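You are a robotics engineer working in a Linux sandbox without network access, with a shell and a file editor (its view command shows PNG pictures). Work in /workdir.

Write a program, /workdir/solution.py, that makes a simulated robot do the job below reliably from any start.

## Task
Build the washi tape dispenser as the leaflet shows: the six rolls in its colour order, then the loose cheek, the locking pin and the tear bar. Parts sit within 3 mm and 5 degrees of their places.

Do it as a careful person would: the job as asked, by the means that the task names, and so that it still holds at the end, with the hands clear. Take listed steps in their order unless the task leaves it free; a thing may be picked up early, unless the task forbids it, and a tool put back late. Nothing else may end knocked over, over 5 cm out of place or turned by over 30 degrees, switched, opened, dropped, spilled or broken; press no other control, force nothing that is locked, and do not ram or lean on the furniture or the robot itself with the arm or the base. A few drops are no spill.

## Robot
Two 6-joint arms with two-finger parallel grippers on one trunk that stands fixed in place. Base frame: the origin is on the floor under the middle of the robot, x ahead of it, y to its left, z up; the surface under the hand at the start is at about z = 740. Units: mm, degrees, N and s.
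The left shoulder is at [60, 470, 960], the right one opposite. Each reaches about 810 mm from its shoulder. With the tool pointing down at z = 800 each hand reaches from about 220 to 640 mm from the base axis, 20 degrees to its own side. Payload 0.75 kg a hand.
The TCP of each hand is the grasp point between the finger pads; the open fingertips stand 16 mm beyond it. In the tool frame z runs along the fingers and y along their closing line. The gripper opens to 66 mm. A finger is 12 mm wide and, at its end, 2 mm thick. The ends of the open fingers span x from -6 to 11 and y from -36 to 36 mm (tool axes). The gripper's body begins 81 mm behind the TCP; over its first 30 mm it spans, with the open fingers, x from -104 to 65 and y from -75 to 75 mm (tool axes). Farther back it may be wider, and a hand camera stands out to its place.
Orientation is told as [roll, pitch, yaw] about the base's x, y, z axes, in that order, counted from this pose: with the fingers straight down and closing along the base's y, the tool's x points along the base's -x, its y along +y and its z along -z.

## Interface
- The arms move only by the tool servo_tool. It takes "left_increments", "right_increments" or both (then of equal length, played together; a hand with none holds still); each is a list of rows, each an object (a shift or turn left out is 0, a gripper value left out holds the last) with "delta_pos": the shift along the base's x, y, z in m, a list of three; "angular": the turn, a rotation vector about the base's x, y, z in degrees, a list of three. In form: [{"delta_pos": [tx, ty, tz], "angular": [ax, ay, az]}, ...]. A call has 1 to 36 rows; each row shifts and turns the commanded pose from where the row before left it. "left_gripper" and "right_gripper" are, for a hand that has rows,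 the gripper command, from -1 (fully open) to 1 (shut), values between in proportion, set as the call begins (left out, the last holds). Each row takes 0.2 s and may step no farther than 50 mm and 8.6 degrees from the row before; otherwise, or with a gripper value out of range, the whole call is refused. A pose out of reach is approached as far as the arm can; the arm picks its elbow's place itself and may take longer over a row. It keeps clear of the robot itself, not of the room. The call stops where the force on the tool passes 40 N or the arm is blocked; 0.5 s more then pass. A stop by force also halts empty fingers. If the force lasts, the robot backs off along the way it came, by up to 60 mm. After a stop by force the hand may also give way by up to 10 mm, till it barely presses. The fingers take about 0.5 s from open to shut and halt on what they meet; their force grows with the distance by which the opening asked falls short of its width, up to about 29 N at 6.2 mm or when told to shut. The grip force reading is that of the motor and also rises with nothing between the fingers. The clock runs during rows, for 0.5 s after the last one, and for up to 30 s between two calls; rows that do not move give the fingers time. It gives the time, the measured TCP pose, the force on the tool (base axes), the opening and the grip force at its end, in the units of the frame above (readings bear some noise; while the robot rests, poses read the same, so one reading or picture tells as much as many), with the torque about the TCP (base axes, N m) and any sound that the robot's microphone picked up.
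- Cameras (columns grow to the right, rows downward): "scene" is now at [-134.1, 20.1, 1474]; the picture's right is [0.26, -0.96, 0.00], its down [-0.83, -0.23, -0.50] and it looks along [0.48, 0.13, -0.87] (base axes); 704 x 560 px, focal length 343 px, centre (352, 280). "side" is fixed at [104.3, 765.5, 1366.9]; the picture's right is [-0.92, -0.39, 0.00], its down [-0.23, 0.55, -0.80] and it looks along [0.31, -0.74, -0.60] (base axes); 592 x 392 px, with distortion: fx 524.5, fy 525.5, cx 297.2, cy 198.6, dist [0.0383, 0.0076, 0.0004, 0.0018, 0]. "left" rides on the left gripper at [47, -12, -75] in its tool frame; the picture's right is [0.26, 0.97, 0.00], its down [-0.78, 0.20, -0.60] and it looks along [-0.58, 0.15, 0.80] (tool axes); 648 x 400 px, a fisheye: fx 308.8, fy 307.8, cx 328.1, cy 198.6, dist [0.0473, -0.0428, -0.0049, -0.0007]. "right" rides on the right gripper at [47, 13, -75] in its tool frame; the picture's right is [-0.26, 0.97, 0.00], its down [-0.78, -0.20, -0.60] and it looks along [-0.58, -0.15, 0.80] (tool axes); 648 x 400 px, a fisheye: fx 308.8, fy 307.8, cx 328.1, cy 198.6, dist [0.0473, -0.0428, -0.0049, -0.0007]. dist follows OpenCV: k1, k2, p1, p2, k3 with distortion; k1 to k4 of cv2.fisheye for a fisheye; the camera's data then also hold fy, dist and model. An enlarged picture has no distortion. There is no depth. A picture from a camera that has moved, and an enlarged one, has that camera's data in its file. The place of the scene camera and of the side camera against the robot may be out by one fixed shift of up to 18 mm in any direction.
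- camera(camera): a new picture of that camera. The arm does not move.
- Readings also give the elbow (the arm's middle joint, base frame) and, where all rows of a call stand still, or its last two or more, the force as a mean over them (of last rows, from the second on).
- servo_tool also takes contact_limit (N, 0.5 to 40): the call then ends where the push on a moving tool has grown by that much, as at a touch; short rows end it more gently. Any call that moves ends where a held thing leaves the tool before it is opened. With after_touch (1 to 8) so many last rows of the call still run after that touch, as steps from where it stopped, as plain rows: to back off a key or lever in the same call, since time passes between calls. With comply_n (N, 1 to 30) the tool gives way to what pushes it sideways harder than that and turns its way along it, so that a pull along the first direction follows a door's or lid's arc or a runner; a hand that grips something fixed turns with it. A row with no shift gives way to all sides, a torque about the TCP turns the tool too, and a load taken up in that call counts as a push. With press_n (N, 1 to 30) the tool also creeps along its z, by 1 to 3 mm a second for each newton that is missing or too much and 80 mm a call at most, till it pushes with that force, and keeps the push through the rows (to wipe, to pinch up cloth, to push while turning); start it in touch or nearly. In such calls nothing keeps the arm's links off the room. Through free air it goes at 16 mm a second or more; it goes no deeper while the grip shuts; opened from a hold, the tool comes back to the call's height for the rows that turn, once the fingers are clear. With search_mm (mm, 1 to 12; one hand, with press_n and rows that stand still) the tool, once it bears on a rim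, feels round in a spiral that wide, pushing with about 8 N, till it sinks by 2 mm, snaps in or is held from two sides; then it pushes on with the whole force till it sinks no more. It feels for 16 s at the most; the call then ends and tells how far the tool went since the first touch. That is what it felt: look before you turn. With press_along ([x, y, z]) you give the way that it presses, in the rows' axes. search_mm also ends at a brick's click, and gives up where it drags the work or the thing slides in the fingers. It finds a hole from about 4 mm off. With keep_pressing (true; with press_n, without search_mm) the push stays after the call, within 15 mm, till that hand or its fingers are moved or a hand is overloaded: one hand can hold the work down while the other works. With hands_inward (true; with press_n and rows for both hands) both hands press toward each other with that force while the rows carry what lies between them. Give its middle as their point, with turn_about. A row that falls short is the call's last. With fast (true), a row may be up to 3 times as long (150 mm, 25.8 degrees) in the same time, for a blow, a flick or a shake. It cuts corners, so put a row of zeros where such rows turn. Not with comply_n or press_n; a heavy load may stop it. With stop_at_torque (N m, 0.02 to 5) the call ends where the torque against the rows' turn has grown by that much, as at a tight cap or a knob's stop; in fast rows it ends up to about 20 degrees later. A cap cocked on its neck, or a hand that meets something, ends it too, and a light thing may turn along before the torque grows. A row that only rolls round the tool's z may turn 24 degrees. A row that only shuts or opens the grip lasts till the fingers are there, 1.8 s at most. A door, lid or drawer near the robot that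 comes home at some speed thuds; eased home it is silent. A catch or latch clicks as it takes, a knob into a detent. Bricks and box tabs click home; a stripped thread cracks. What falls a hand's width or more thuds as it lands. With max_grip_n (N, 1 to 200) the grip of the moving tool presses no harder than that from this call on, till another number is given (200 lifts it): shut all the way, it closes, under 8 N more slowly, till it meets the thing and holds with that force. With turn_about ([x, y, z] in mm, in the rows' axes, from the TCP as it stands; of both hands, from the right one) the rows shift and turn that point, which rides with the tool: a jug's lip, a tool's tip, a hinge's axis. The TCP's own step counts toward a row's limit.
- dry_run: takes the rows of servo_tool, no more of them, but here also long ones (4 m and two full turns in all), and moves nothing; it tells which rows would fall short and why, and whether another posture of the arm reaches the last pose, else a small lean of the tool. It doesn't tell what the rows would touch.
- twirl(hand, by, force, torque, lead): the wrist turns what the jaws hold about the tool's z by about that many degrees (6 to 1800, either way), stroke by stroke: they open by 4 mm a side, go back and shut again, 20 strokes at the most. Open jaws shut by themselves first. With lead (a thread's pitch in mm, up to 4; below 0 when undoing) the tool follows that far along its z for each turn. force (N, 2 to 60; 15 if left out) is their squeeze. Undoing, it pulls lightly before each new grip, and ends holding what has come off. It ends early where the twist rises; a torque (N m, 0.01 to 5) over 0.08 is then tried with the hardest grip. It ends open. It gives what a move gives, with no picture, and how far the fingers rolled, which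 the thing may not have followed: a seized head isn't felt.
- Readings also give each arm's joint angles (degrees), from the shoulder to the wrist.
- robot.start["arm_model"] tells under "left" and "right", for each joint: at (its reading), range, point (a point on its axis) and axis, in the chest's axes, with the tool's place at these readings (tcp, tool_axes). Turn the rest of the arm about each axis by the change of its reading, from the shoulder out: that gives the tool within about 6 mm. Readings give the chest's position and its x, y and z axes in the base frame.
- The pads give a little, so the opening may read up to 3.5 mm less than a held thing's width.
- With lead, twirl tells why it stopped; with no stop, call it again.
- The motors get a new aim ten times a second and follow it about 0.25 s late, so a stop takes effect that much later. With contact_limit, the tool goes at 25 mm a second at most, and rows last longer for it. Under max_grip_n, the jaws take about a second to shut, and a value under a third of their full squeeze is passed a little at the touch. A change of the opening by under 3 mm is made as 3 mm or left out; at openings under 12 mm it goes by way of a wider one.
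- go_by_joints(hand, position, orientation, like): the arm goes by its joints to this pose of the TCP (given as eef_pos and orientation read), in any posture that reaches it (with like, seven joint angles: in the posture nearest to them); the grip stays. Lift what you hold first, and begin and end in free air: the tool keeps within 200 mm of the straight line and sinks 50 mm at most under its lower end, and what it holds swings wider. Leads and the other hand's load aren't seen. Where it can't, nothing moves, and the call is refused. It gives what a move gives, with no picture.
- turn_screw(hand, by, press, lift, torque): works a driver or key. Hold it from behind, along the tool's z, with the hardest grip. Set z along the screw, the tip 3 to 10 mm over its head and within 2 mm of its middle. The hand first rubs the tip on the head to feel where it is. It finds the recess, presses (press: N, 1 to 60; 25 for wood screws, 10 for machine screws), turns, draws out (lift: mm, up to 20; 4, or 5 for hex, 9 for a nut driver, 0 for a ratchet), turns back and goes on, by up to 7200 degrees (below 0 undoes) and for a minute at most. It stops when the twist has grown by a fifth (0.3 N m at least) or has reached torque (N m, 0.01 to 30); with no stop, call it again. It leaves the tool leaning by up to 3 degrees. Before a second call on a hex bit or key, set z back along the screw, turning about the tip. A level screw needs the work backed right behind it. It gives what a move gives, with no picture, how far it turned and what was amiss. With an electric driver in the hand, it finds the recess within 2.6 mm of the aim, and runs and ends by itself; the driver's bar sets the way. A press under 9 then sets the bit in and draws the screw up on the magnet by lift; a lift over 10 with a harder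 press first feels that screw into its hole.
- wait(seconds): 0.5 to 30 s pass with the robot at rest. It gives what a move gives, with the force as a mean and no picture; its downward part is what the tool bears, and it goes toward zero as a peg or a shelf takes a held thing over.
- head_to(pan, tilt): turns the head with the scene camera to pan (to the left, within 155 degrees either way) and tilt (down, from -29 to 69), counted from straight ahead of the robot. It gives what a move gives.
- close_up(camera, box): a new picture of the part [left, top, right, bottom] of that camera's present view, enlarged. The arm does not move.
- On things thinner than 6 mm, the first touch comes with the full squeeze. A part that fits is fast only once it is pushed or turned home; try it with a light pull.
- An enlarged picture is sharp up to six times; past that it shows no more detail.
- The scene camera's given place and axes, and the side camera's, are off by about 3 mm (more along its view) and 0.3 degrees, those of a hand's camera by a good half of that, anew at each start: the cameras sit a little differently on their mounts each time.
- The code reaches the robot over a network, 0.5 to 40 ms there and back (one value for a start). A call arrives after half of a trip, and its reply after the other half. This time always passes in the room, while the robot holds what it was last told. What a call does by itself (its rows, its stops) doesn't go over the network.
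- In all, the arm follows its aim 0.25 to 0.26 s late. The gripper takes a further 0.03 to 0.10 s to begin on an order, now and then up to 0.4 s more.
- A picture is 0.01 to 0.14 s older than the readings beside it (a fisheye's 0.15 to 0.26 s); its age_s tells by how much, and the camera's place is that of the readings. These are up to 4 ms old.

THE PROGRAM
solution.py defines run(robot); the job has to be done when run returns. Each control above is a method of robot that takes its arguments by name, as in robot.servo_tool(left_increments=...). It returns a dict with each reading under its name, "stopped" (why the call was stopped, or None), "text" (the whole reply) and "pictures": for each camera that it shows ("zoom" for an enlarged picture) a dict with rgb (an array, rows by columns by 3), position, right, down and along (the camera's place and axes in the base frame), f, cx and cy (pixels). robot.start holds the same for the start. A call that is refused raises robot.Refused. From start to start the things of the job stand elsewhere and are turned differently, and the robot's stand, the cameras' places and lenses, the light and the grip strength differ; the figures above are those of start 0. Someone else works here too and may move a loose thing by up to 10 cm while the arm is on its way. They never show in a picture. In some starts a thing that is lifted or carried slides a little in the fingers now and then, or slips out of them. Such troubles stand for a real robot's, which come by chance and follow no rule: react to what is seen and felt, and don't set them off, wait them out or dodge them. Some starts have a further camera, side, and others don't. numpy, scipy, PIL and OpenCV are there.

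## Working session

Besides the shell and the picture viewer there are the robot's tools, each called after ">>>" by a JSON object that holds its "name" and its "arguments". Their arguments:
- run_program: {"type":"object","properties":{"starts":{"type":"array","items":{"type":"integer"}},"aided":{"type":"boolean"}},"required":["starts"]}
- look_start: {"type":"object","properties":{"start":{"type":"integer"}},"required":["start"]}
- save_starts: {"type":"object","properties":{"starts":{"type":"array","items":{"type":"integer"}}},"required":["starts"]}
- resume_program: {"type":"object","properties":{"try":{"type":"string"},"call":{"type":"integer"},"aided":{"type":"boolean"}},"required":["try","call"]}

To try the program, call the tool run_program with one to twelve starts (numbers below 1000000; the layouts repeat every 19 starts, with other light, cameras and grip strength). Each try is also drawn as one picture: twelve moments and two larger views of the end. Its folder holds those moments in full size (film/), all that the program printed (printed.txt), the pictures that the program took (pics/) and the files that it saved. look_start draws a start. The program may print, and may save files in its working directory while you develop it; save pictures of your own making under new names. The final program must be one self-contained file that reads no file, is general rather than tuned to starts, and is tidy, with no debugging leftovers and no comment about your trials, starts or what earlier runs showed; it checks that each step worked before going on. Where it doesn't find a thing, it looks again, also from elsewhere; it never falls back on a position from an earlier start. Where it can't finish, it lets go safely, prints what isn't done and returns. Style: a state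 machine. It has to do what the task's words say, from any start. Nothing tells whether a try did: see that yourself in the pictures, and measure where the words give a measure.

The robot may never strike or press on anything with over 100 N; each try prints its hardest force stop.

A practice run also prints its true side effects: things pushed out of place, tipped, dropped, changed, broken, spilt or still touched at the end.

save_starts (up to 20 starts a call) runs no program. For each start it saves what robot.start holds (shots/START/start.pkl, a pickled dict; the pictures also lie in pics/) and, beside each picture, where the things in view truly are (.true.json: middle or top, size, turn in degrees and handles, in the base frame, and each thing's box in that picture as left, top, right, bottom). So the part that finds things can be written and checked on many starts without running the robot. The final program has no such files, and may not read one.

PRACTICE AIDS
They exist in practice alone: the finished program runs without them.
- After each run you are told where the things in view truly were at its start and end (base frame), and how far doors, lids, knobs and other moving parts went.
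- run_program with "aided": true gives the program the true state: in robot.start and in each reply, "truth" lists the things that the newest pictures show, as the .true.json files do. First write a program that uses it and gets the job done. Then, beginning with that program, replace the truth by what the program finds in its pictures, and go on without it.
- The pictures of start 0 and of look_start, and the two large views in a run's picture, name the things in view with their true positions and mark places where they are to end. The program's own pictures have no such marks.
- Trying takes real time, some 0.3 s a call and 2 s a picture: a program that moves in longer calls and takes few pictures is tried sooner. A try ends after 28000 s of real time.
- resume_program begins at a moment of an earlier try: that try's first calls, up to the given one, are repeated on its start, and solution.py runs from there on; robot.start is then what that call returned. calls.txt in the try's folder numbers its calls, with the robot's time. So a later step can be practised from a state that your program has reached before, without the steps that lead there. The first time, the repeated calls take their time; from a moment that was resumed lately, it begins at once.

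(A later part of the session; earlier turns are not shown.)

```bash
cd /workdir && cat src/60_plan.py
```

```text
# ---------------------------------------------------------------- grasps and ways

@dataclass
class Stage:
    """A pose that a carried part passes, how far it may be off across and along its way, and the steps to it.

    always: even a part that is nearly home goes by way of it.
    """
    where: np.ndarray
    across: float = 3.0
    along: float = 3.0
    stride: float = 6.0
    always: bool = False


@dataclass(eq=False)
class Hold:
    """A way to hold a part.

    grasp: the tool's pose in the part's frame. openings: on the table, in the grip and at the stand.
    """
    cost: float
    grasp: np.ndarray
    openings: tuple
    arm: Arm = None

    def opening_for(self, part):
        return self.openings[0 if part.parent is None else 2]


@dataclass
class Handling:
    """How a sort of part is taken and set.

    flips and spins: turns that leave it alike; a flip swaps its ends. lift: what frees it from its
    seat. keys: the points that must line up as it goes in. axes: those that must be true in the end.
    play: how far it can lie off in its seat on the stand. halts: how it may be set down on the table,
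    the best first. grabs: further holds, which only serve to shift it when it has fallen.
    berth: the more room that the fingers leave as they set it.
    """
    holds: list
    flips: list
    spins: list
    lift: float
    keys: list
    axes: list
    play: list = None
    halts: list = ()
    grabs: list = ()
    berth: float = 0.0


def holds_at(point, axis, leans, yaws, depth, openings, cost=0.0):
    """Holds that lean about the closing line, with the fingertips so far beyond the point."""
    tool = DOWN @ shift(-1.5, 0, depth - 15.5)
    return [Hold(cost + extra, pose(point) @ turn(**{axis: lean}) @ turn(z=yaw) @ tool, openings)
            for lean in leans for yaw, extra in yaws]


def grabs_at(point, closing, leans, depth, openings):
    """Holds for a part that lies flat; their closing line is turned about x by the angle closing."""
    return [replace(hold, grasp=pose(point) @ turn(x=closing) @ hold.grasp)
            for hold in holds_at((0, 0, 0), 'y', leans, ((0, 0), (180, 0)), depth, openings, 2)]


SLANTS = np.arange(54, 127, 18)
ROLL = Handling(holds_at((3, 0, 0), 'y', range(-40, 41, 10), ((180, 0), (0, 0.4)), 10, (62, 43, 54))
                + holds_at((5.5, 0, 0), 'y', range(-40, 41, 10), ((180, 0), (0, 0.4)), 10, (62, 43, 54), 0.5)
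                + holds_at((3, 0, 0), 'y', (50, 58), ((180, 0), (0, 0)), 5, (62, 43, 54), 1),
                [shift(), turn(z=180)], [turn(x=a) for a in range(0, 360, 8)], 12, [(-7.5, 0, 0), (7.5, 0, 0)], [0],
                [2, 0.1, 0.1, 0, 0.7, 0.7], [shift(z=22.2), shift(z=7.5) @ turn(y=-90)],
                grabs_at((0, 18.8, 0), 0, (78, 90, 102), 2, (26, 7, 20))
                + holds_at((0, 0, 18.8), 'y', (0,), ((90, 0), (-90, 0)), 9, (36, 14.5, 30), 2))
CHEEK = Handling(holds_at((0, -39, -3), 'x', range(-56, 57, 8), ((-90, 0), (90, 1.5)), 11, (50, 15.5, 28))
                 + holds_at((0, 19, 14), 'x', range(-56, 57, 8), ((90, 0.5), (-90, 1.5)), 11, (50, 15.5, 28))
                 + holds_at((0, -15, 20), 'x', range(24, 57, 8), ((-90, 1), (90, 2)), 9, (50, 15.5, 28))
                 + holds_at((3, 1.5, 11), 'y', (45, 55), ((180, 0), (0, 0)), 5, (66, 56.5, 66), 3)
                 + holds_at((-3, 1.5, 11), 'y', (-45, -55), ((180, 0), (0, 0)), 5, (66, 56.5, 66), 3),
                 [shift()], [shift()], 8, [(-8, 9, 9), (-8, -9, -9), (8, 0, 0), (0, -30, -44)], [0, 2],
                 [2, 0.2, 0.1, 0.2, 0.3, 0.7], cheek_kind().lies,
                 grabs_at((0, 1.5, 11), 0, np.r_[SLANTS, -SLANTS], 2, (66, 56.5, 66))
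                 + grabs_at((0, 19.8, 0), 0, (90, -90), -1, (30, 20, 28))
                 + grabs_at((0, 0, 18.8), 90, (90, -90), -1, (28, 18, 26))
                 + grabs_at((0, 0, -26.8), 90, (90, -90), -1, (44, 34, 42))
                 + holds_at((0, -41, -20), 'x', (72, 90, 108), ((90, 0), (-90, 0)), 9, (40, 15.5, 28), 2), 1.5)
# Holds in which the hand's camera doesn't see the pin's tip or an end of the bar cost more.
PIN = Handling([hold for leans, depth, cost in (((-14, -22), 5, 0), ((0, -30), 5, 0.6), ((14, 28, 42, -42), 5, 2),
                                                ((48, 56, -48, -56), 3.5, 2))
                for hold in holds_at((0, 0, 84), 'y', leans, ((0, 0),), depth, (44, 14, 30), cost)],
               [shift()], [turn(z=a) for a in range(0, 360, 10)], 30, [(0, 0, 0), (0, 0, 40)], [],
               [1, 1, 0.1, 1, 1, 0], [shift(-46, 0, 3) @ turn(y=86.2)],
               grabs_at((0, 0, 84), 0, SLANTS, 3, (28, 14, 26)) + grabs_at((0, 0, 62), 0, SLANTS, 2.5, (18, 5.5, 18)))
BAR = Handling([hold for x, cost in ((-24, 0), (0, 2.5), (20, 3)) for hold in
                holds_at((x, 0, 26), 'y', range(-40, 41, 10), ((0, 0),), 8, (40, 3.6, 14), cost)],
               [shift(), turn(z=180)], [shift()], 14, [(-60, 0, 6), (60, 0, 6), (0, 0, 26)], [0],
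               [2, 0.3, 0.1, 0.5, 0.1, 0.2])
STAND = Handling([replace(hold, grasp=AXLE @ turn(x=a) @ hold.grasp) for a in range(-30, 31, 15) for hold in
                  holds_at((-3, 0, 0), 'y', range(-30, 41, 10), ((180, 0), (0, 0.2)), 10, (56, 26.7, 56))],
                 [shift()], [shift()], 0, [], [])


def roll_route(x):
    """Over the tenon and along the axle, to this place on it."""
    stages = [Stage(AXLE @ shift(88, 0, 46)), Stage(AXLE @ shift(84), 2.0, stride=12),
              Stage(AXLE @ shift(47), 1.5, stride=8)]
    if x < 15:
        stages.append(Stage(AXLE @ shift(x + 10, 0, -0.4), 1.8, stride=8))
    return stages + [Stage(AXLE @ shift(x, 0, -0.8), 1.8, 1.1)]


# Rolls that follow push the earlier ones inward rather than outward, so the last ones are set a little short.
ROLL_LEADS = (-0.3, -0.3, 0, 0.3, 0.8, 1.0)
CHEEK_ROUTE = [Stage(AXLE @ shift(100, 0, 30)), Stage(AXLE @ shift(83, 0, 0.7), 1.2),
               Stage(AXLE @ shift(68, 0, 0.3), 1.8), Stage(AXLE @ shift(50, 0, 0.3), 1.8),
               Stage(AXLE @ shift(42, 0, 0.3), 2.2, 1.8)]
PIN_ROUTE = [Stage(PIN_PLACE @ shift(26, 0, 80)), Stage(PIN_PLACE @ shift(1.5, 0, 64), 1.6),
             Stage(PIN_PLACE @ shift(0.3, 0, 57), 1.1, 1.5), Stage(PIN_PLACE @ shift(z=44), 2.0),
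             Stage(PIN_PLACE @ shift(z=22), 2.8, 4.0), Stage(PIN_PLACE @ shift(z=2), 3.5, 6.0)]
BAR_ROUTE = [Stage(BAR_PLACE @ shift(0, -8, 50)), Stage(BAR_PLACE @ shift(z=24), 1.6, stride=9),
             Stage(BAR_PLACE @ shift(z=16), 1.2, 1.5), Stage(BAR_PLACE @ shift(z=8), 1.5, 2.0, always=True),
             Stage(BAR_PLACE @ shift(z=1), 2.2, 5.0)]


def route_down(where):
    """Straight down till the part rests."""
    return [Stage(shift(z=30) @ where, 9, 9), Stage(shift(z=-1) @ where, 9, 9)]


def route_from(where, route):
    """What is left of a route for a part that is some way in already."""
    end = route[-1].where
    left = [stage for stage in route[1:-1] if stage.always or gap(stage.where, end)[0] < gap(where, end)[0] - 4]
    return [Stage(pose(where[:3, 3]))] + left + route[-1:]


class Part(Thing):
    """A thing that the hands take, with its place on the stand and the route there."""

    def __init__(self, name, kind, handling, place=None, route=None):
        super().__init__(name, kind)
        self.handling, self.place, self.route = handling, place, route


@dataclass(eq=False)
class Plan:
    """How a part is held, the turn of its frame that goes with it, and its route in the anchor's frame."""
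    cost: float
    hold: Hold = None
    relabel: np.ndarray = None
    route: list = None
    anchor: Node = None

    def __lt__(self, other):
        return self.cost < other.cost


class Planner:
    """Chooses grasps and ways that the arms reach and that touch nothing."""

    LOOK = (70, 30)
    EASE = np.array([10, 8, 33, 15, 12, 20])

    def __init__(self, arms, known, on_table):
        self.arms, self.known, self.on_table = arms, known, on_table
        self.table = Node('table', shift())
        self.snags = []

    def obstacles(self, part):
        return [thing for thing in self.known() if thing is not part]

    def cheapest(self, arm, tools, openings, things, extra=0.0, berth=0.0):
        """Of several sequences of tool poses, the one with the least lean, strain and crowding.

        Poses like those in which a step has failed cost more.
        """
        for snag in self.snags:
            alike = (tools[..., :3, :3] * snag[:3, :3]).sum((-1, -2)) > 1 + 2 * np.cos(np.radians(15))
            extra = extra + 1.2 * (alike & (np.linalg.norm(tools[..., :3, 3] - snag[:3, 3], axis=-1) < 45)).any(1)
        joints = arm.solve(tools)
        spare, lean = arm.spare(joints), np.degrees(np.arccos(np.clip(-tools[..., 2, 2], -1, 1)))
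        costs = ((lean / 30) ** 2 + 4 * (np.maximum(1 - spare / self.EASE, 0) ** 2).sum(-1)).max(1) + extra
        costs[(spare.min((1, 2)) < 0) | (lean.max(1) > 62) | (np.ptp(joints, axis=1).max(1) > 90)] = np.inf
        best = 14.0, None
        for k in np.argsort(costs):
            total = costs[k]
            if total >= best[0]:
                break
            for position, opening in zip(joints[k], openings):
                room = arm.room(position, opening, things) - berth
                total = max(total, np.inf if room < 0 else costs[k] + 2 * max(1 - room / 4, 0) ** 2)
                if total >= best[0]:
                    break
            else:
                best = total, k
        return best

    def taking(self, part, where, holds, like=None):
        """For each hold that works on the part lying there: its cost, and the turn of the part's frame for it.

        like gives for each hold a pose that the part's frame has to be turned like.
        """
        handling, things, out = part.handling, self.obstacles(part), {}
        every = np.array([flip @ spin for flip in handling.flips for spin in handling.spins])
        backs = np.array([shift(z=-back) for back in (0, *self.LOOK)])
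        for hold in holds:
            turns = every[[((where @ every) * like[hold])[:, :3, :3].sum((1, 2)).argmax()]] if like else every
            tools = (where @ turns @ hold.grasp)[:, None] @ backs
            cost, k = self.cheapest(hold.arm, tools, [hold.opening_for(part)] * 3, things)
            if k is not None:
                out[hold] = cost, turns[k]
        return out

    def putting(self, part, route, anchor, holds):
        """For each hold that works along the route: its cost, and the route with the part turned to suit."""
        handling, things, out = part.handling, self.obstacles(part), {}
        turns = np.array(handling.spins if len(handling.spins) > 1 else handling.flips)
        stages = anchor.pose @ np.array([stage.where for stage in route[::-1]])
        for hold in holds:
            _, shut, loose = hold.openings
            tools = stages @ (turns @ hold.grasp)[:, None]
            seen = 1 if anchor is self.table else hold.arm.in_view(tools, apply(anchor.pose, anchor.cloud[::7])).min(1)
            tools = np.concatenate([tools[:, :1], tools[:, :1] @ shift(z=-45), tools], axis=1)
            blind = 5 * np.maximum(1 - seen / 0.13, 0) ** 2
            cost, k = self.cheapest(hold.arm, tools, [loose] * 2 + [shut] * len(route), things, blind, handling.berth)
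            if k is not None:
                out[hold] = cost, [replace(stage, where=stage.where @ turns[k]) for stage in route]
        return out

    @staticmethod
    def joined(takes, puts, anchor):
        plans = [Plan(hold.cost + takes[hold][0] + puts[hold][0], hold, takes[hold][1], puts[hold][1], anchor)
                 for hold in takes if hold in puts]
        return min(plans, default=Plan(np.inf))

    def either_arm(self, holds):
        return [replace(hold, arm=arm) for arm in self.arms for hold in holds]

    def transfer(self, part, where, route, anchor):
        """The best plan to take the part from there along the route."""
        takes = self.taking(part, where, self.either_arm(part.handling.holds))
        return self.joined(takes, self.putting(part, route, anchor, takes), anchor)

    def nudge(self, part, local, stand):
        """The best plan to lead a part on from where it lies on the stand, without turning it."""
        puts = self.putting(part, route_from(local, part.route), stand, self.either_arm(part.handling.holds))
        like = {hold: stand.pose @ route[0].where for hold, (_, route) in puts.items()}
        return self.joined(self.taking(part, stand.pose @ local, puts, like), puts, stand)

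    def free_spots(self, part, rounds=1):
        """Bare places to set a part down; in each round two that both arms reach, and one near each arm."""
        spots = np.array([(x, y, TABLE + 15) for x in range(260, 601, 20) for y in range(-360, 361, 20)], float)
        room = np.min([thing.distance(spots) for thing in self.obstacles(part)], axis=0) - part.radius
        ring = np.insert(circle(part.radius + 35, 8), 2, -15, axis=1)
        bare = (room > 12) & self.on_table(spots[:, None] + ring).all(1)
        spots, crowding = spots[bare], 2 * np.maximum(50 - room[bare], 0)
        far = np.array([np.linalg.norm(spots[:, :2] - arm.shoulder[:2], axis=1) for arm in self.arms])
        out = []
        for score in (far.max(0), far.max(0), *(np.abs(far - 450) + 0.3 * far[::-1])) * rounds:
            taken = [np.linalg.norm(spots - spot, axis=1) < 35 for spot in out]
            if len(spots):
                out.append(spots[np.argmin(score + crowding + 1000 * np.any(taken, axis=0))])
        return [shift(x, y, TABLE) for x, y, _ in out]

    def halting(self, part, holds, puts, halts, rounds):
        """For each hold that can set the part down where one of the puts can follow: the whole cost and the route."""
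        out, yaws = {}, range(0, int(part.kind.period), 30)
        for halt, spot, yaw in itertools.product(halts, self.free_spots(part, rounds), yaws):
            there = spot @ turn(z=yaw) @ halt
            onward = 7 + self.joined(self.taking(part, there, puts), puts, None).cost
            hopeful = [hold for hold in holds if onward < out.get(hold, (np.inf,))[0]]
            for hold, (cost, route) in self.putting(part, route_down(there), self.table, hopeful).items():
                if onward + cost < out.get(hold, (np.inf,))[0]:
                    out[hold] = onward + cost, route
        return out

    def plan(self, part, stand, held=None):
        """The best next move for a part: to its place, or to a halt where a better hold can be taken."""
        if part.parent is stand:
            return self.nudge(part, part.local, stand)
        holds, halts = self.either_arm(part.handling.holds), part.handling.halts
        takes = {held: (0.0, shift())} if held else self.taking(part, part.pose, holds)
        best = self.joined(takes, self.putting(part, part.route, stand, takes), stand)
        if part.handling is ROLL and best.cost > 3:
            x = min(part.place[0, 3] + 28, 29)
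            first = self.joined(takes, self.putting(part, roll_route(x), stand, takes), stand)
            second = self.nudge(part, AXLE @ shift(x, 0, -1.7), stand)
            best = min(best, replace(first, cost=2 + first.cost + second.cost))
        if not halts or best.cost <= 8:
            return best

        def few(found, count):
            return dict(sorted(found.items(), key=lambda item: item[0].cost + item[1][0])[:count])

        def by_halt(count, halts, rounds):
            downs = self.halting(part, few(takes, count), few(puts, count), halts, rounds)
            return self.joined(takes, downs, self.table)

        puts = self.putting(part, part.route, stand, holds)
        best = min(best, by_halt(12, halts[:1], 1))
        if best.cost > 13:
            takes.update({} if held else self.taking(part, part.pose, self.either_arm(part.handling.grabs)))
            best = min(best, by_halt(30, halts, 3))
        if best.hold is None and takes:
            puts = self.halting(part, holds, few(puts, 30), halts[:1], 2)
            best = by_halt(None, halts, 2)
        return best

    def setting_down(self, part, held):
        """The best plan to set a held part on the table as it hangs."""
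        hanging = pose(-part.pose[:3, :3] @ part.middle, part.pose[:3, :3])
        hanging[2, 3] -= apply(hanging, part.mesh.points)[:, 2].min()
        takes = {held: (0.0, shift())}
        routes = [route_down(spot @ turn(z=yaw) @ hanging)
                  for spot in self.free_spots(part) for yaw in range(0, 360, 45)]
        return min((self.joined(takes, self.putting(part, route, self.table, takes), self.table) for route in routes),
                   default=Plan(np.inf))

    def handy_spot(self, stand):
        """Where to draw the stand, unturned, so that both arms reach the end of its axle with ease."""
        things = self.obstacles(stand)
        outline = np.vstack([stand.cloud[::3], apply(AXLE @ shift(88), box_points((0, 0, -5), (10, 40, 36), 0, 15))])
        rim = box_points((0, 0, 0), (102, 64, 0), 0, 15)

        def room(where):
            return min(thing.distance(apply(where, outline)).min() for thing in things)

        def crowding(where):
            return np.interp(room(where), (0, 22, 45), (70, 12, 0))

        def spans(where):
            return [np.linalg.norm(apply(where, point)[:2] - arm.shoulder[:2])
                    for arm in self.arms for point in ((88, 7, 0), (30, -32, 0))]

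        def reach(where):
            return max(spans(where)) + 0.2 * np.mean(spans(where)) + 0.12 * gap(stand.pose, where)[0]

        if max(spans(stand.pose)) < 615:
            return None
        start = min(room(stand.pose) - 2, 14)
        best = reach(stand.pose) + crowding(stand.pose) - 25, None
        spots = [pose((x, y, TABLE), stand.pose[:3, :3]) for x in range(300, 541, 15) for y in range(-120, 121, 15)]
        for where in sorted(spots, key=reach):
            if reach(where) > best[0]:
                break
            way = [changed(stand.pose, change(stand.pose, where) * share) for share in np.linspace(0.1, 1, 10)]
            cost = reach(where) + crowding(where)
            if cost < best[0] and self.on_table(apply(where, rim)).all() and all(room(step) > start for step in way):
                best = cost, where
        return best[1]

    def path(self, arm, goal):
        """Joint readings that lead to a tool pose, as low as is safely clear of everything."""
        ends, things = np.array([arm.tool.pose, goal]), self.obstacles(arm.held)
        inward = np.array([unit((arm.shoulder - end[:3, 3]) * (1, 1, 0)) for end in ends])

        def room(joints):
            least = arm.room(joints, arm.opening, things)
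            if arm.held:
                carried = apply(arm.tool_at(joints) @ arm.grip.local @ arm.held.local, arm.held.cloud)
                least = min(least, clearance(carried, 0.0, things))
            return least

        def clear(joints, margin):
            """Near the ends, the way needs no more room than they have themselves."""
            away = np.linalg.norm(ends[:, :3, 3] - arm.tool_at(joints)[:3, 3], axis=1)
            return room(joints) > min(margin, *(rooms - 1.5 + margin / 80 * away))

        first, last = arm.joints, arm.solve(goal)
        if arm.spare(last).min() < -2:
            raise Trouble(f'the {arm.name} arm cannot reach there')
        rooms = np.array([room(first), room(last)])
        detours = sorted(itertools.product(range(0, 331, 30), (0, 50, 130)), key=lambda pair: pair[0] + 2 * pair[1])
        for margin, (rise, pull) in itertools.product((20, 11, 4), detours):
            vias = ends.copy()
            vias[:, 2, 3] = np.maximum(ends[:, 2, 3], ends[:, 2, 3].min() + rise)
            vias[:, :3, 3] += pull * inward
            corners = np.vstack([first, arm.solve(vias), last])
            if arm.spare(corners[1:3]).min() < -2:
                continue
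            path = [first]
            for a, b in zip(corners, corners[1:]):
                count = int(np.ceil(np.linalg.norm((b - a) / (2.2, 2.2, 3, 5, 4, 6)) - 0.01))
                path += [a + (b - a) * k / count for k in range(1, count + 1)]
            if all(clear(joints, margin) for joints in path):
                return path[1:] or [last]
        raise Trouble(f'the {arm.name} arm has no free way')
```

```bash
cd /workdir && cat src/70_job.py
```

```text
# ---------------------------------------------------------------- the hand cameras

def refit(views, things, wanted, free, node, steps, limit, always=False):
    """Fits the wanted things; if the pictures don't bear out the first, also from other starts of one frame."""
    start = {frame: frame.local for frame in free}

    def fitted(local, reaches):
        for frame in free:
            frame.local = start[frame]
        node.local = local
        fit = Fit(views, things, wanted, free, reaches, start)
        return sum(fit.support(thing)[1] for thing in wanted), fit, {frame: frame.local for frame in free}

    tried = [fitted(node.local, (14, 9, 5, 3))]
    if always or tried[0][1].support(wanted[0])[0] < 0.75:
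        for frame in free:
            frame.local = start[frame]
        view, starts = views[0], []
        for step in steps:
            node.local = changed(start[node], np.array(step, float))
            pixels, gain = view.best_shift(things, wanted, limit)
            camera = view.camera.pose
            move = camera[:3, :2] @ pixels * apply(inv(camera), wanted[0].centre)[2] / view.f
            node.put(pose(-move if view.camera.rides_on(node) else move) @ node.pose, node.parent)
            starts.append((gain, node.local))
        tried += [fitted(local, (24, 14, 9, 5, 3)) for _, local in sorted(starts, key=lambda item: -item[0])[:3]]
    _, fit, found = max(tried, key=lambda item: item[0])
    for frame in free:
        frame.local = found[frame]
    return fit


class HandEye:
    """Tells by a hand's camera where the hand is against the things, and how a part lies in it.

    Brass that is seen end on only mirrors what is round it, so a brass part is measured at the stand
    alone, where the head's camera sees it from the side as well.
    """

    FIRM, LOOSE = (0.4, 1, 0.4, 0.05, 0.8, 0.5), (3, 1, 3, 0.3, 6, 1)
    SLIDES = [(x, 0, z, 0, a, 0) for x in (-5, 0, 5) for z in (-5, 0, 7) for a in (-26, -15, -7, 0, 7, 15, 26)]

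    def __init__(self, head):
        self.head = head

    def look(self, arm, target=None, anew=False):
        brass = arm.held and arm.held.kind.material == BRASS
        if brass and not target:
            return
        views, things = [arm.picture()], self.head.known() + arm.fingers
        seats = {thing: thing.local for thing in self.head.known() if thing.parent and thing not in (target, arm.held)}
        if brass:
            self.head.forget()
            views.append(self.head.view_of((arm.held.centre + target.centre) / 2, 115))
        near = [] if not target else [target] + [
            thing for thing in self.head.known() if thing not in (target, arm.held)
            and thing.kind.material != GREY and np.linalg.norm(thing.centre - target.centre) < 150]
        free = {arm.tool: 1.5 * arm.doubt()}
        free.update({thing: thing.slack(0.5 if thing.kind.material == TEAL else 1.5) for thing in near})
        before = {frame: frame.local for frame in free}
        try:
            doubt = self.against(arm, views, things, near, free) if target else None
            if arm.held:
                self.in_hand(arm, views[::-1], things, anew, *((near, free, before) if brass else ([], {}, {})))
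            if target:
                arm.seen_at(arm.tool.local, doubt)
        except Trouble:
            seats = before
            raise
        finally:
            for frame, local in seats.items():
                frame.local = local

    def in_hand(self, arm, views, things, anew, near, free, origins):
        """The part is taken to lie about as last measured, unless a slip explains the pictures clearly better."""
        part, grip = arm.held, arm.grip

        def firm(origin):
            fit = Fit(views, things, [part] + near, {grip: self.FIRM, **free}, origins={grip: origin, **origins})
            return *fit.support(part, 3.0), {frame: frame.local for frame in (grip, *free)}

        best = firm(arm.settled)
        if best[0] < 0.92:
            refit(views, things, [part], {grip: self.LOOSE}, grip, self.SLIDES, 12)
            slipped = firm(grip.local)
            best = max(best, firm(arm.settled), key=lambda found: found[1])
            if slipped[1] > (1.02 * best[1] + 15 if anew else 1.06 * best[1] + 30):
                best, anew = slipped, True
        if best[0] < 0.4:
            grip.local = arm.settled
            raise Trouble(f'the {part.name} is not seen in the {arm.name} hand')
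        for frame, local in best[2].items():
            frame.local = local
        if anew:
            arm.settled = grip.local

    def against(self, arm, views, things, near, free):
        """Fits the hand against the first of the near things and its neighbours; tells how sure that is."""
        target, doubt, before = near[0], arm.doubt(), arm.tool.local
        twists = (0, -4, 4, -8, 8) if doubt[3:].max() > 1.5 else (0,)
        steps = [np.r_[0, 0, 0, arm.tool.pose[:3, 2] * twist] for twist in twists]
        limit = 25 + 5 * doubt[:3].max() + 12 * doubt[3:].max()
        fit = refit(views, things, near, free, arm.tool, steps, limit, doubt[:3].max() > 2.5)

        def surprise(mm, degrees):
            return np.linalg.norm(change(before, arm.tool.local) / (doubt + np.repeat([mm, degrees], 3)))

        agreed, total = np.sum([fit.outline(thing) for thing in near if thing.rides_on(target)], axis=0)
        all_agreed = sum(fit.outline(thing)[0] for thing in near)
        found = agreed > total / 2 - 40 and all_agreed > 150 and surprise(3.0, 1.2) < 5
        if not found or surprise(1.0, 0.3) > 4:
            arm.mistrust()
        if not found:
            raise Trouble(f'the {target.name} is not where it was')
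        return fit.doubt[arm.tool]


# ---------------------------------------------------------------- the job

class Job:
    """The state machine: each state does one step, checks it and returns the next state."""

    HEAD_POSES = ((0, 52), (22, 48), (-22, 48), (0, 62))
    TRIES, TROUBLES = 8, 25

    def __init__(self, robot):
        self.robot = robot
        self.arms = [Arm(robot, 'left'), Arm(robot, 'right')]
        self.stand = Part('stand', stand_kind(), STAND)
        self.rolls = {colour: Part(colour + ' roll', roll_kind(colour), ROLL) for colour in COLOURS}
        self.rest = [Part('cheek', cheek_kind(), CHEEK, CHEEK_PLACE, CHEEK_ROUTE),
                     Part('pin', pin_kind(), PIN, PIN_PLACE, PIN_ROUTE),
                     Part('tear bar', bar_kind(), BAR, BAR_PLACE, BAR_ROUTE)]
        self.holders = [Thing('block', block_kind()), Thing('rest', rest_kind()), Thing('rest', rest_kind())]
        sheet, deck = Thing('leaflet', leaflet_kind()), Thing('deck', deck_kind())
        deck.put(shift(30, 0, 820))
        self.head = Head(robot, [self.stand, *self.rolls.values(), *self.rest, *self.holders, sheet, deck])
        self.leaflet, self.eye = Leaflet(self.head, sheet), HandEye(self.head)
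        self.planner = Planner(self.arms, self.head.known, self.head.free_table)
        self.order, self.part, self.plan, self.arm = [], None, None, None
        self.done, self.tries, self.troubles = set(), Counter(), 0
        self.trail, self.nudging, self.failures = [], False, 0

    def run(self):
        state = self.survey
        while state:
            try:
                state = state()
            except (Trouble, self.robot.Refused) as trouble:
                print(f'{state.__name__}: {trouble}')
                self.troubles += 1
                self.planner.snags += [self.arm.tool.pose] if self.arm else []
                state = self.recover if self.troubles < self.TROUBLES + 3 else self.finish

    # states

    def survey(self):
        """Parks the arms, reads the leaflet and finds everything."""
        self.park()
        for pan, tilt in self.HEAD_POSES:
            self.head.aim(pan, tilt)
            if not self.leaflet.thing.located:
                self.leaflet.find()
            for group in self.groups():
                self.find_loose(group)
                self.head.level()
            colours = self.leaflet.read() if self.leaflet.thing.located else None
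            if colours and self.stand.located:
                break
        else:
            print('The stand or the leaflet is not to be found.')
            return self.finish
        for colour, place, lead in zip(colours, ROLL_PLACES, ROLL_LEADS):
            self.rolls[colour].place, self.rolls[colour].route = place, roll_route(place[0, 3] + lead)
        self.order = [self.rolls[colour] for colour in colours] + self.rest
        return self.choose

    def choose(self):
        """Checks the table and the stand, and picks the first part that isn't in its place."""
        self.inspect()
        self.done = {part for part in self.order if self.seated(part, self.leeway(part))}
        self.part = next((part for part in self.order if part not in self.done), None)
        if self.part is None or self.tries[self.part] >= self.TRIES or self.troubles >= self.TROUBLES:
            return self.finish
        self.tries[self.part] += 1
        if not self.part.located:
            return self.search
        return self.prepare if self.mounted() or self.tries[self.stand] >= 3 else self.draw_near

    def search(self):
        """Looks for a missing part on the stand, then again with the head turned elsewhere, then in any pose."""
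        part = self.part
        if not self.find_on_stand(part):
            for pan, tilt in self.HEAD_POSES[1:] + self.HEAD_POSES[:1]:
                self.head.aim(pan, tilt)
                if not part.located:
                    self.head.find(part)
        if not (part.located or self.head.find(part, leaning=True)):
            raise Trouble(f'the {part.name} is not to be found')
        return self.choose if part.parent else self.prepare

    def draw_near(self):
        """If the empty stand is hard to reach, draws it by its axle to where both arms work on it with ease."""
        stand, spot = self.stand, self.planner.handy_spot(self.stand)
        if spot is None:
            return self.prepare
        hold = self.planner.transfer(stand, stand.pose, [Stage(stand.pose), Stage(spot)], self.planner.table).hold
        if hold is None:
            return self.prepare
        self.tries.update({stand: 1, self.part: -1})
        self.arm = arm = hold.arm
        self.grasp(stand, hold)
        grasp = inv(stand.pose) @ arm.tool.pose
        arm.drag(spot @ grasp)
        stand.put(shift(*(arm.tool.pose @ inv(grasp))[:2, 3], TABLE) @ turn(z=yaw_of(spot)))
        self.let_go(hold.openings[2])
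        self.park()
        return self.choose

    def prepare(self):
        self.plan = self.planner.plan(self.part, self.stand)
        if self.plan.hold is None:
            raise Trouble(f'no arm can take the {self.part.name}')
        self.arm, self.nudging = self.plan.hold.arm, self.part.parent is self.stand
        self.part.local = self.part.local @ self.plan.relabel
        return self.pick

    def pick(self):
        arm, part = self.arm, self.part
        self.grasp(part, self.plan.hold)
        seat = arm.tool.pose
        if not self.nudging and not arm.feel(shift(z=part.handling.lift) @ seat, 6, 2.2, 9):
            arm.feel(seat, 6, 2.2)
            raise Trouble(f'the {part.name} does not come free')
        arm.take(part, self.plan.hold.grasp, seat)
        self.failures = 0
        self.check_grip()
        return self.insert if self.nudging else self.carry

    def carry(self):
        arm, plan = self.arm, self.plan
        arm.travel(self.planner.path(arm, self.tool_for(plan.route[0])))
        self.check_grip()
        self.eye.look(arm, self.stand if plan.anchor is self.stand else None, anew=True)
        return self.insert

    def insert(self):
        """Leads the part from stage to stage; where it is held up, it goes one stage back."""
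        route, k, setbacks = self.plan.route, 1, 0
        while k < len(route):
            self.trail = route[:k]
            if self.bring(route[k]):
                if k == 1 and not self.nudging:
                    self.arm.free_lead = self.arm.lead
                k += 1
            else:
                k, setbacks = max(k - 1, 0), setbacks + 1
                if setbacks > 4:
                    raise Trouble(f'the {self.part.name} does not go in')
        return self.release

    def release(self):
        self.part.put(self.part.pose, self.stand if self.plan.anchor is self.stand else None)
        self.let_go(self.plan.hold.openings[2])
        self.park()
        return self.choose

    def recover(self):
        """After a step that failed: backs the hand out, with the part if it still has it, and parks."""
        arm = self.arm
        if arm and arm.held and self.gripped():
            trail, self.trail, arm.lead = self.trail, [], arm.free_lead
            if self.nudging or not all(arm.feel(self.tool_for(stage), stage.stride, 2.2) for stage in trail[::-1]):
                return self.release
        elif arm:
            self.let_go(max(arm.opening + 10, 40))
        self.park()
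        return self.resume if arm and arm.held else self.choose if self.order else self.survey

    def resume(self):
        """Plans anew for the part in the hand; after several tries it is set down, to be taken afresh."""
        arm, part = self.arm, self.part
        self.check_grip()
        self.tries[part] += 1
        self.failures += 1
        keep = self.failures < 3 or part.kind.material == BRASS
        if keep and self.tries[part] < self.TRIES and self.troubles < self.TROUBLES:
            self.inspect()
            self.eye.look(arm, anew=True)
            plan = self.planner.plan(part, self.stand, self.present_hold())
            if plan.hold:
                self.plan = plan
                return self.carry
        plan = self.planner.setting_down(part, self.present_hold())
        if plan.hold is None:
            raise Trouble(f'there is no room to set the {part.name} down')
        self.plan = plan
        arm.travel(self.planner.path(arm, self.tool_for(plan.route[0])))
        arm.feel(self.tool_for(plan.route[1]), 5)
        return self.release

    def finish(self):
        """Lowers what a hand still holds till it rests, lets go, and tells what isn't done."""
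        for arm in self.arms:
            if arm.held:
                height = apply(arm.held.pose, arm.held.cloud)[:, 2].min() - TABLE
                with suppress(Trouble, self.robot.Refused):
                    arm.feel(shift(z=-height) @ arm.tool.pose, 8)
                with suppress(Trouble, self.robot.Refused):
                    self.let_go(66)
        missing = [part.name for part in self.order if not self.seated(part, 3.0)] if self.order else ['all parts']
        print('Not in place: ' + ', '.join(missing) if missing else 'The dispenser is built.')

    # steps that the states share

    def park(self):
        for arm in self.arms:
            if gap(arm.tool.pose, arm.home)[0] > 40:
                arm.travel(self.planner.path(arm, arm.home))

    def mounted(self):
        return [part for part in self.order if part.parent is self.stand]

    def groups(self):
        """The things in the order in which they are best found."""
        (cheek, pin, bar), (block, *rests) = self.rest, self.holders
        return [*self.rolls.values(), cheek], [self.stand, block], [pin, bar, *rests]

    def find_loose(self, things):
        for thing in things:
            if thing.parent is None:
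                self.head.find(thing)

    def inspect(self):
        """Measures the stand and the parts on it, then all else.

        A new part is taken to bear on its seat, unless a pose astray explains the picture clearly
        better. If it isn't seen on the stand at all, it counts as loose.
        """
        stand, mounted = self.stand, self.mounted()
        self.head.forget()
        if not self.head.find(stand):
            raise Trouble('the stand is not to be found')
        views, reaches = [self.head.view_of(stand.centre, 115)], (10, 6, 4, 3)
        left_at = {part: part.local for part in mounted if part not in self.done}
        for part in mounted:
            part.local = shift(part.local[0, 3] - part.place[0, 3]) @ part.place
        free = {part: np.multiply(part.handling.play, 1 if part in left_at else 0.25) for part in mounted}
        fit = Fit(views, self.head.known(), [stand] + mounted, {stand: stand.slack(), **free}, reaches)
        for part, (share, length) in [(part, fit.support(part, 2.4)) for part in left_at]:
            seat, part.local = part.local, left_at[part]
            astray = Fit(views, self.head.known(), [part], {part: part.slack(4)}, reaches).support(part, 2.4)
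            if astray[1] > 1.12 * length + 15:
                share = astray[0]
            else:
                part.local = seat
            if share < 0.4:
                part.put(None)
        self.find_loose(thing for group in self.groups() for thing in group if thing is not stand)

    def find_on_stand(self, part):
        """Looks for a part all along its way in."""
        views, first, best = [self.head.view_of(self.stand.centre, 115)], part.route[1].where, (0.6, None)
        for share in np.linspace(0, 1, int(gap(first, part.place)[0] / 4) + 2):
            part.parent, part.local = self.stand, changed(first, change(first, part.place) * share)
            fit = Fit(views, self.head.known(), [part], {part: part.slack(3)}, (10, 6, 4, 3))
            share, length = fit.support(part, 2.4)
            best = max(best, (share * min(length / 120, 1), part.local), key=lambda item: item[0])
        part.parent, part.local = (None, None) if best[1] is None else (self.stand, best[1])
        return part.located

    def leeway(self, part):
        """How far a part may be off before it is set again. One that won't go closer doesn't hold up the rest."""
        return 4.0 if self.tries[part] > 3 else 2.7 if part in self.done else 2.3

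    def seated(self, part, within):
        if part.parent is not self.stand:
            return False
        off = np.linalg.norm(apply(part.local, part.middle) - apply(part.place, part.middle))
        tilt = max((90 - abs(90 - angle(part.local[:3, k], part.place[:3, k])) for k in part.handling.axes), default=0)
        return off < within and tilt < 2 * within

    def grasp(self, part, hold):
        """Comes up to the part, looking twice, and shuts the fingers on it."""
        arm, width = hold.arm, hold.openings[1]
        far, near = (hold.grasp @ shift(z=-back) for back in self.planner.LOOK)
        arm.travel(self.planner.path(arm, part.pose @ far), opening=hold.opening_for(part))
        self.eye.look(arm, part)
        arm.go(part.pose @ near, 2.5)
        self.eye.look(arm, part)
        goal = part.pose @ hold.grasp
        if not arm.feel(goal, 6, tries=5):
            on_table = apply(goal, (0, 0, 15.5))[2] < TABLE + 9 and gap(arm.tool.pose, goal)[0] < 7
            if not on_table:
                raise Trouble(f'the fingers are held up at the {part.name}')
        arm.rest(0, 5)
        if abs(arm.opening - width) > 1.5 + 0.08 * width:
            raise Trouble(f'the fingers have not got the {part.name}')

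    def gripped(self):
        """Whether the part is still held. If it slipped out at the stand, it may have stayed there."""
        arm, part = self.arm, self.part
        if arm.opening > 0.5 * self.plan.hold.openings[1]:
            return True
        if self.plan.anchor is self.stand and (self.nudging or len(self.trail) > 1):
            part.put(part.pose, self.stand)
        else:
            part.put(None)
        arm.held = None
        return False

    def check_grip(self):
        if not self.gripped():
            raise Trouble(f'the {self.part.name} has left the fingers')

    def present_hold(self):
        return replace(self.plan.hold, grasp=inv(self.part.pose) @ self.arm.tool.pose)

    def tool_for(self, stage):
        return self.plan.anchor.pose @ stage.where @ inv(self.part.pose) @ self.arm.tool.pose

    def bring(self, stage):
        """Moves the held part to a stage and looks, till it is there; tells whether it got there."""
        arm, part, anchor = self.arm, self.part, self.plan.anchor
        before, last = (anchor.pose @ s.where for s in self.plan.route[-2:])
        way = unit(last[:3, 3] - before[:3, 3])
        for slack in (1.0, 1.0, 1.3, 1.7):
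            free = arm.feel(self.tool_for(stage), stage.stride, 0.6 * min(stage.across, stage.along, 3) + 0.2)
            self.check_grip()
            self.eye.look(arm, anchor if anchor is self.stand else None)
            miss = apply(part.pose, part.handling.keys) - apply(anchor.pose @ stage.where, part.handling.keys)
            along, across = (miss @ way).mean(), np.linalg.norm(np.cross(miss, way), axis=1).max()
            if abs(along) < slack * stage.along and across < slack * stage.across:
                return True
            if along < -stage.along and (not free and slack > 1 or along < -6 and across > 4):
                break
        return False

    def let_go(self, opening):
        """Opens the fingers and draws them back along themselves."""
        arm, start = self.arm, self.arm.tool.pose
        arm.held, arm.lead, self.arm, self.trail = None, arm.free_lead, None, []
        arm.rest(opening, 4)
        if gap(start, arm.home)[0] > 40:
            arm.feel(start @ shift(z=-21), 7, 2.2)
            arm.go(start @ shift(z=-45), 5)


def run(robot):
    Job(robot).run()
```

```bash
cd /workdir && ls runs | tail -20 && ls runs/028_start135 | head && grep -n -i "reach\|short" runs/028_start135/calls.txt | head -10; grep -rn -i "out of reach\|fell short\|falls short" runs/*/printed.txt | cut -c1-400 | head -20; cat src/90_dev.py
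```

```text
027_start113
027_start114
027_start117
027_start119
027_start120
027_start121
028_start122
028_start126
028_start128
028_start129
028_start130
028_start131
028_start132
028_start135
028_start136
028_start137
028_start139
028_start140
029_start135
030_start0
calls.txt
dev.txt
end.pkl
film
film.png
looks.pkl
moves.pkl
o001_all.jpg
o002_scene.jpg
o003_left.jpg
runs/029_start135/printed.txt:10:left hand out of reach, approached as far as the arm can: row 12 (row 12: the arm is stretched; short by 11.0 mm and 0.0 degrees)
runs/030_start0/printed.txt:14:aim 607.9 elbow 13.5 [-3.2  2.1 -1.4] ['left hand out of reach, approached as far as the arm can: row 1 (row 1: the arm is stretched; short by 4.0 mm and 0.0 degrees)'] None
runs/030_start0/printed.txt:15:aim 616.5 elbow 13.0 [-10.7   8.2   0.2] ['left hand out of reach, approached as far as the arm can: row 1 (row 1: the arm is stretched; short by 10.0 mm and 0.0 degrees)'] None
runs/030_start0/printed.txt:29:aim 606.3 elbow 15.2 [-1.8 -1.6  4.2] ['right hand out of reach, approached as far as the arm can: row 1 (row 1: the arm is stretched; short by 3.0 mm and 0.0 degrees)'] None
runs/030_start0/printed.txt:30:aim 614.9 elbow 15.7 [-9.9 -7.6  0.8] ['right hand out of reach, approached as far as the arm can: row 1 (row 1: the arm is stretched; short by 10.0 mm and 0.0 degrees)'] None


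# ================================================================ DEV
import time as _time, pickle as _pickle, traceback as _tb
np.set_printoptions(linewidth=200, suppress=True, precision=1)
_D = dict(n=0, f=open('dev.txt', 'w'), moves=[], truth={}, t=0, views=[])
def _log(*a):
    print('%6.1f' % _D['t'], *a, file=_D['f'], flush=True)
def _overlay(v, things, wanted):
    im = np.ascontiguousarray(v.rgb).copy()
    for c in v.contours(things, wanted):
        for p, pl in zip(v.project(apply(c.thing.pose, c.model)), c.plain):
            cv2.circle(im, tuple(np.round(p * 8).astype(int).tolist()), 7, (0, 255, 255) if pl else (255, 0, 255), -1, cv2.LINE_AA, 3)
    return im
def _save(v, things, tag):
    _D['n'] += 1
    cv2.imwrite('o%03d_%s.jpg' % (_D['n'], tag.replace(' ', '')), _overlay(v, things, [t for t in things if t.name not in ('finger', 'deck')])[..., ::-1], [1, 80])
    return _D['n']
class _Robot:
    def __init__(s, r): s.r = r; s.start = r.start; s.Refused = r.Refused; s.calls = 0
    def __getattr__(s, n):
        def call(**k):
            s.calls += 1
            r = getattr(s.r, n)(**k); _D['t'] = r.get('t', _D['t']); _D['calls'] = s.calls
            if r.get('truth'): _D['truth'] = r['truth']
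            if n == 'servo_tool':
                _D['reply'] = r
                if r['stopped'] or 'reach' in r['text'] or 'sound' in r['text'] or 'heard' in r['text']:
                    _log('NOTE', r['stopped'], [l for l in r['text'].split('\n') if not l.startswith(('left', 'right', 'chest', 'head', 't:', 'truth'))])
            return r
        return call
_refit = refit
def refit(view, things, wanted, free, node, *a, **k):
    before = node.local; fit = _refit(view, things, wanted, free, node, *a, **k)
    _D['last'] = _D.get('last', '') + ' | %s %.2f/%d' % (wanted[0].name[:3], *fit.support(wanted[0]))
    return fit
_picture = Arm.picture
def picture(s):
    v = _picture(s); _D['view'] = v, _D['job'].head.known() + s.fingers
    return v
Arm.picture = picture
_look = HandEye.look
def look(s, arm, target=None, anew=False):
    _D['last'] = ''; job = _D['job']; _D['view'] = None
    _D['views'].append(dict(n=_D['n'] + 1, call=_D['calls'] + 1, arm=arm.name, target=job.head.things.index(target) if target else None, white=arm.white,
        things=[(t.local, t.parent and t.parent.name) for t in job.head.things], bias=arm.bias.copy(), spread=arm.spread.copy(), joints=arm.joints, opening=arm.opening, grip=arm.grip.local, settled=arm.settled, anew=anew, head=(job.head.mount.local, job.head.camera.local, job.head.white)))
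    g0, t0 = arm.grip.local, arm.tool.local; _D['view'] = None
    try: _look(s, arm, target, anew)
    finally:
        _D['last'] += ' || grip %s tool %s' % (change(g0, arm.grip.local) if arm.held else '', change(t0, arm.tool.local))
        if _D['view']:
            n = _save(*_D['view'], arm.name)
            rel = ''
            if arm.held and target: 
                m = inv(target.pose) @ arm.held.pose; rel = 'at %s %s' % (m[:3, 3], rotvec(m))
            _log('look', n, 'c%d' % _D['calls'], _D['last'], rel, 'w', arm.opening)
            if target and arm.held and arm.held.kind.material == BRASS and job.head.views:
                _D['n'] -= 1; _save(job.head.views[-1], _D['view'][1], 'z')
HandEye.look = look
_follow = Arm.follow
def follow(s, path, *a, **k):
    q0, lead = s.joints.copy(), s.lead.copy()
    _follow(s, path, *a, **k)
    _D['moves'].append((s.name, _D['t'], q0, np.array(path)[-1], s.joints.copy(), lead, np.array(path)[-2] if len(path) > 1 else q0, None, len(path), a, s.held is not None, _D['reply'][s.name + '_ft_force'], change(s.tool_at(np.array(path)[-1]), s.tool.pose)))
    if len(path) > 4: _log('travel', s.name, len(path), 'miss', _D['moves'][-1][-1], 'lead', s.lead)
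Arm.follow = follow
_feel = Arm.feel
def feel(s, goal, *a, **k):
    n = _D['calls']; ok = _feel(s, goal, *a, **k)
    _log('  feel', ok, _D['calls'] - n, change(goal, s.tool.pose), 'F', _D['reply'][s.name + '_ft_force'])
    return ok
Arm.feel = feel
_inspect = Job.inspect
def inspect(s):
    _inspect(s); n = _save(s.head.view_of(s.stand.centre, 115), s.head.known(), 'scene')
    _log('inspect', n, *['%s %s%s' % (p.name, apply(p.local, p.middle) - apply(p.place, p.middle), '' if s.seated(p, 2.4) else ' OFF') for p in s.mounted()])
Job.inspect = inspect
def _wrap(name):
    f = getattr(Job, name)
    def g(s):
        t0 = _time.process_time(); _log('==', name, s.part.name if s.part else '', 'call', _D.get('calls', 0))
        try: out = f(s)
        except Exception as e:
            _log('TROUBLE', repr(e)); print('[%s c%d n%d]' % (s.part.name if s.part else '', _D.get('calls', 0), _D['n']), end=' '); raise
        if name == 'survey' or name == 'choose' and _D.get('was') == 'recover':
            n = _save(s.head.overview(), s.head.known(), 'all'); _log('found', n, s.head.error, 'missing', [t.name for t in s.head.things if not t.located])
        _D['was'] = name
        if name == 'prepare' or name == 'resume':
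            h = s.plan.hold; loc = s.part.located; lean = lambda t: round(angle(t[:3, 2], (0, 0, -1)))
            _log('plan', h.arm.name, round(s.plan.cost, 1), s.plan.anchor.name, s.plan.route[-1].where[:3, 3], 'lean', loc and lean(s.part.pose @ h.grasp), lean(s.plan.anchor.pose @ s.plan.route[-1].where @ h.grasp), 'cpu', round(_time.process_time() - t0, 1))
        return out
    g.__name__ = name; setattr(Job, name, g)
for _n in 'survey choose search draw_near prepare pick carry insert release recover resume finish'.split():
    if hasattr(Job, _n): _wrap(_n)
SKIP = False
_choose = Job.choose
def choose(s):
    if SKIP: s.order = [p for p in s.order if p.handling is not ROLL or p is s.order[0] and False]
    return _choose(s)
Job.choose = choose
DROP = []
if DROP:
    Job.TROUBLES = 40
    _carry, _choose2 = Job.carry, Job.choose
    def carry(s):
        if s.part not in _D['dropped']:
            _D['dropped'].append(s.part); arm = s.arm; path = s.planner.path(arm, s.tool_for(s.plan.route[0])); share = _D['rng'].uniform(0.05, 1)
            arm.travel(path[:max(int(share * len(path)), 1)]); _log('DROP', s.part.name, round(share, 2), s.part.centre)
            arm.rest(66, 3); arm.rest(0, 4); raise Trouble('dropped at %s' % s.part.centre.round())
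        return _carry(s)
    def choose(s):
        if 'rng' not in _D:
            _D['rng'], _D['dropped'] = np.random.default_rng(int(abs(s.robot.start['left_eef_pos'][0]) * 10)), []
            s.order = [s.order[k] for k in DROP]
        for p in [p for p in s.order if s.tries[p] >= 6 and p not in s.done and p.parent is not s.stand]:
            s.order.remove(p); print('GAVE UP', p.name)
        return _choose2(s)
    Job.carry, Job.choose = carry, choose
def run(robot):
    job = _D['job'] = Job(_Robot(robot))
    try: job.run()
    except Exception: print(_tb.format_exc()[-900:]); _log(_tb.format_exc())
    _pickle.dump(_D['moves'], open('moves.pkl', 'wb')); _pickle.dump(_D['views'], open('looks.pkl', 'wb'))
    for a in job.arms: _log(a.name, 'bias', a.bias[:9])
    _pickle.dump({t.name: t.pose for t in job.head.known()}, open('end.pkl', 'wb'))
    print('calls', _D.get('calls'), 'looks', _D['n'], 'cpu', round(_time.process_time()))
```

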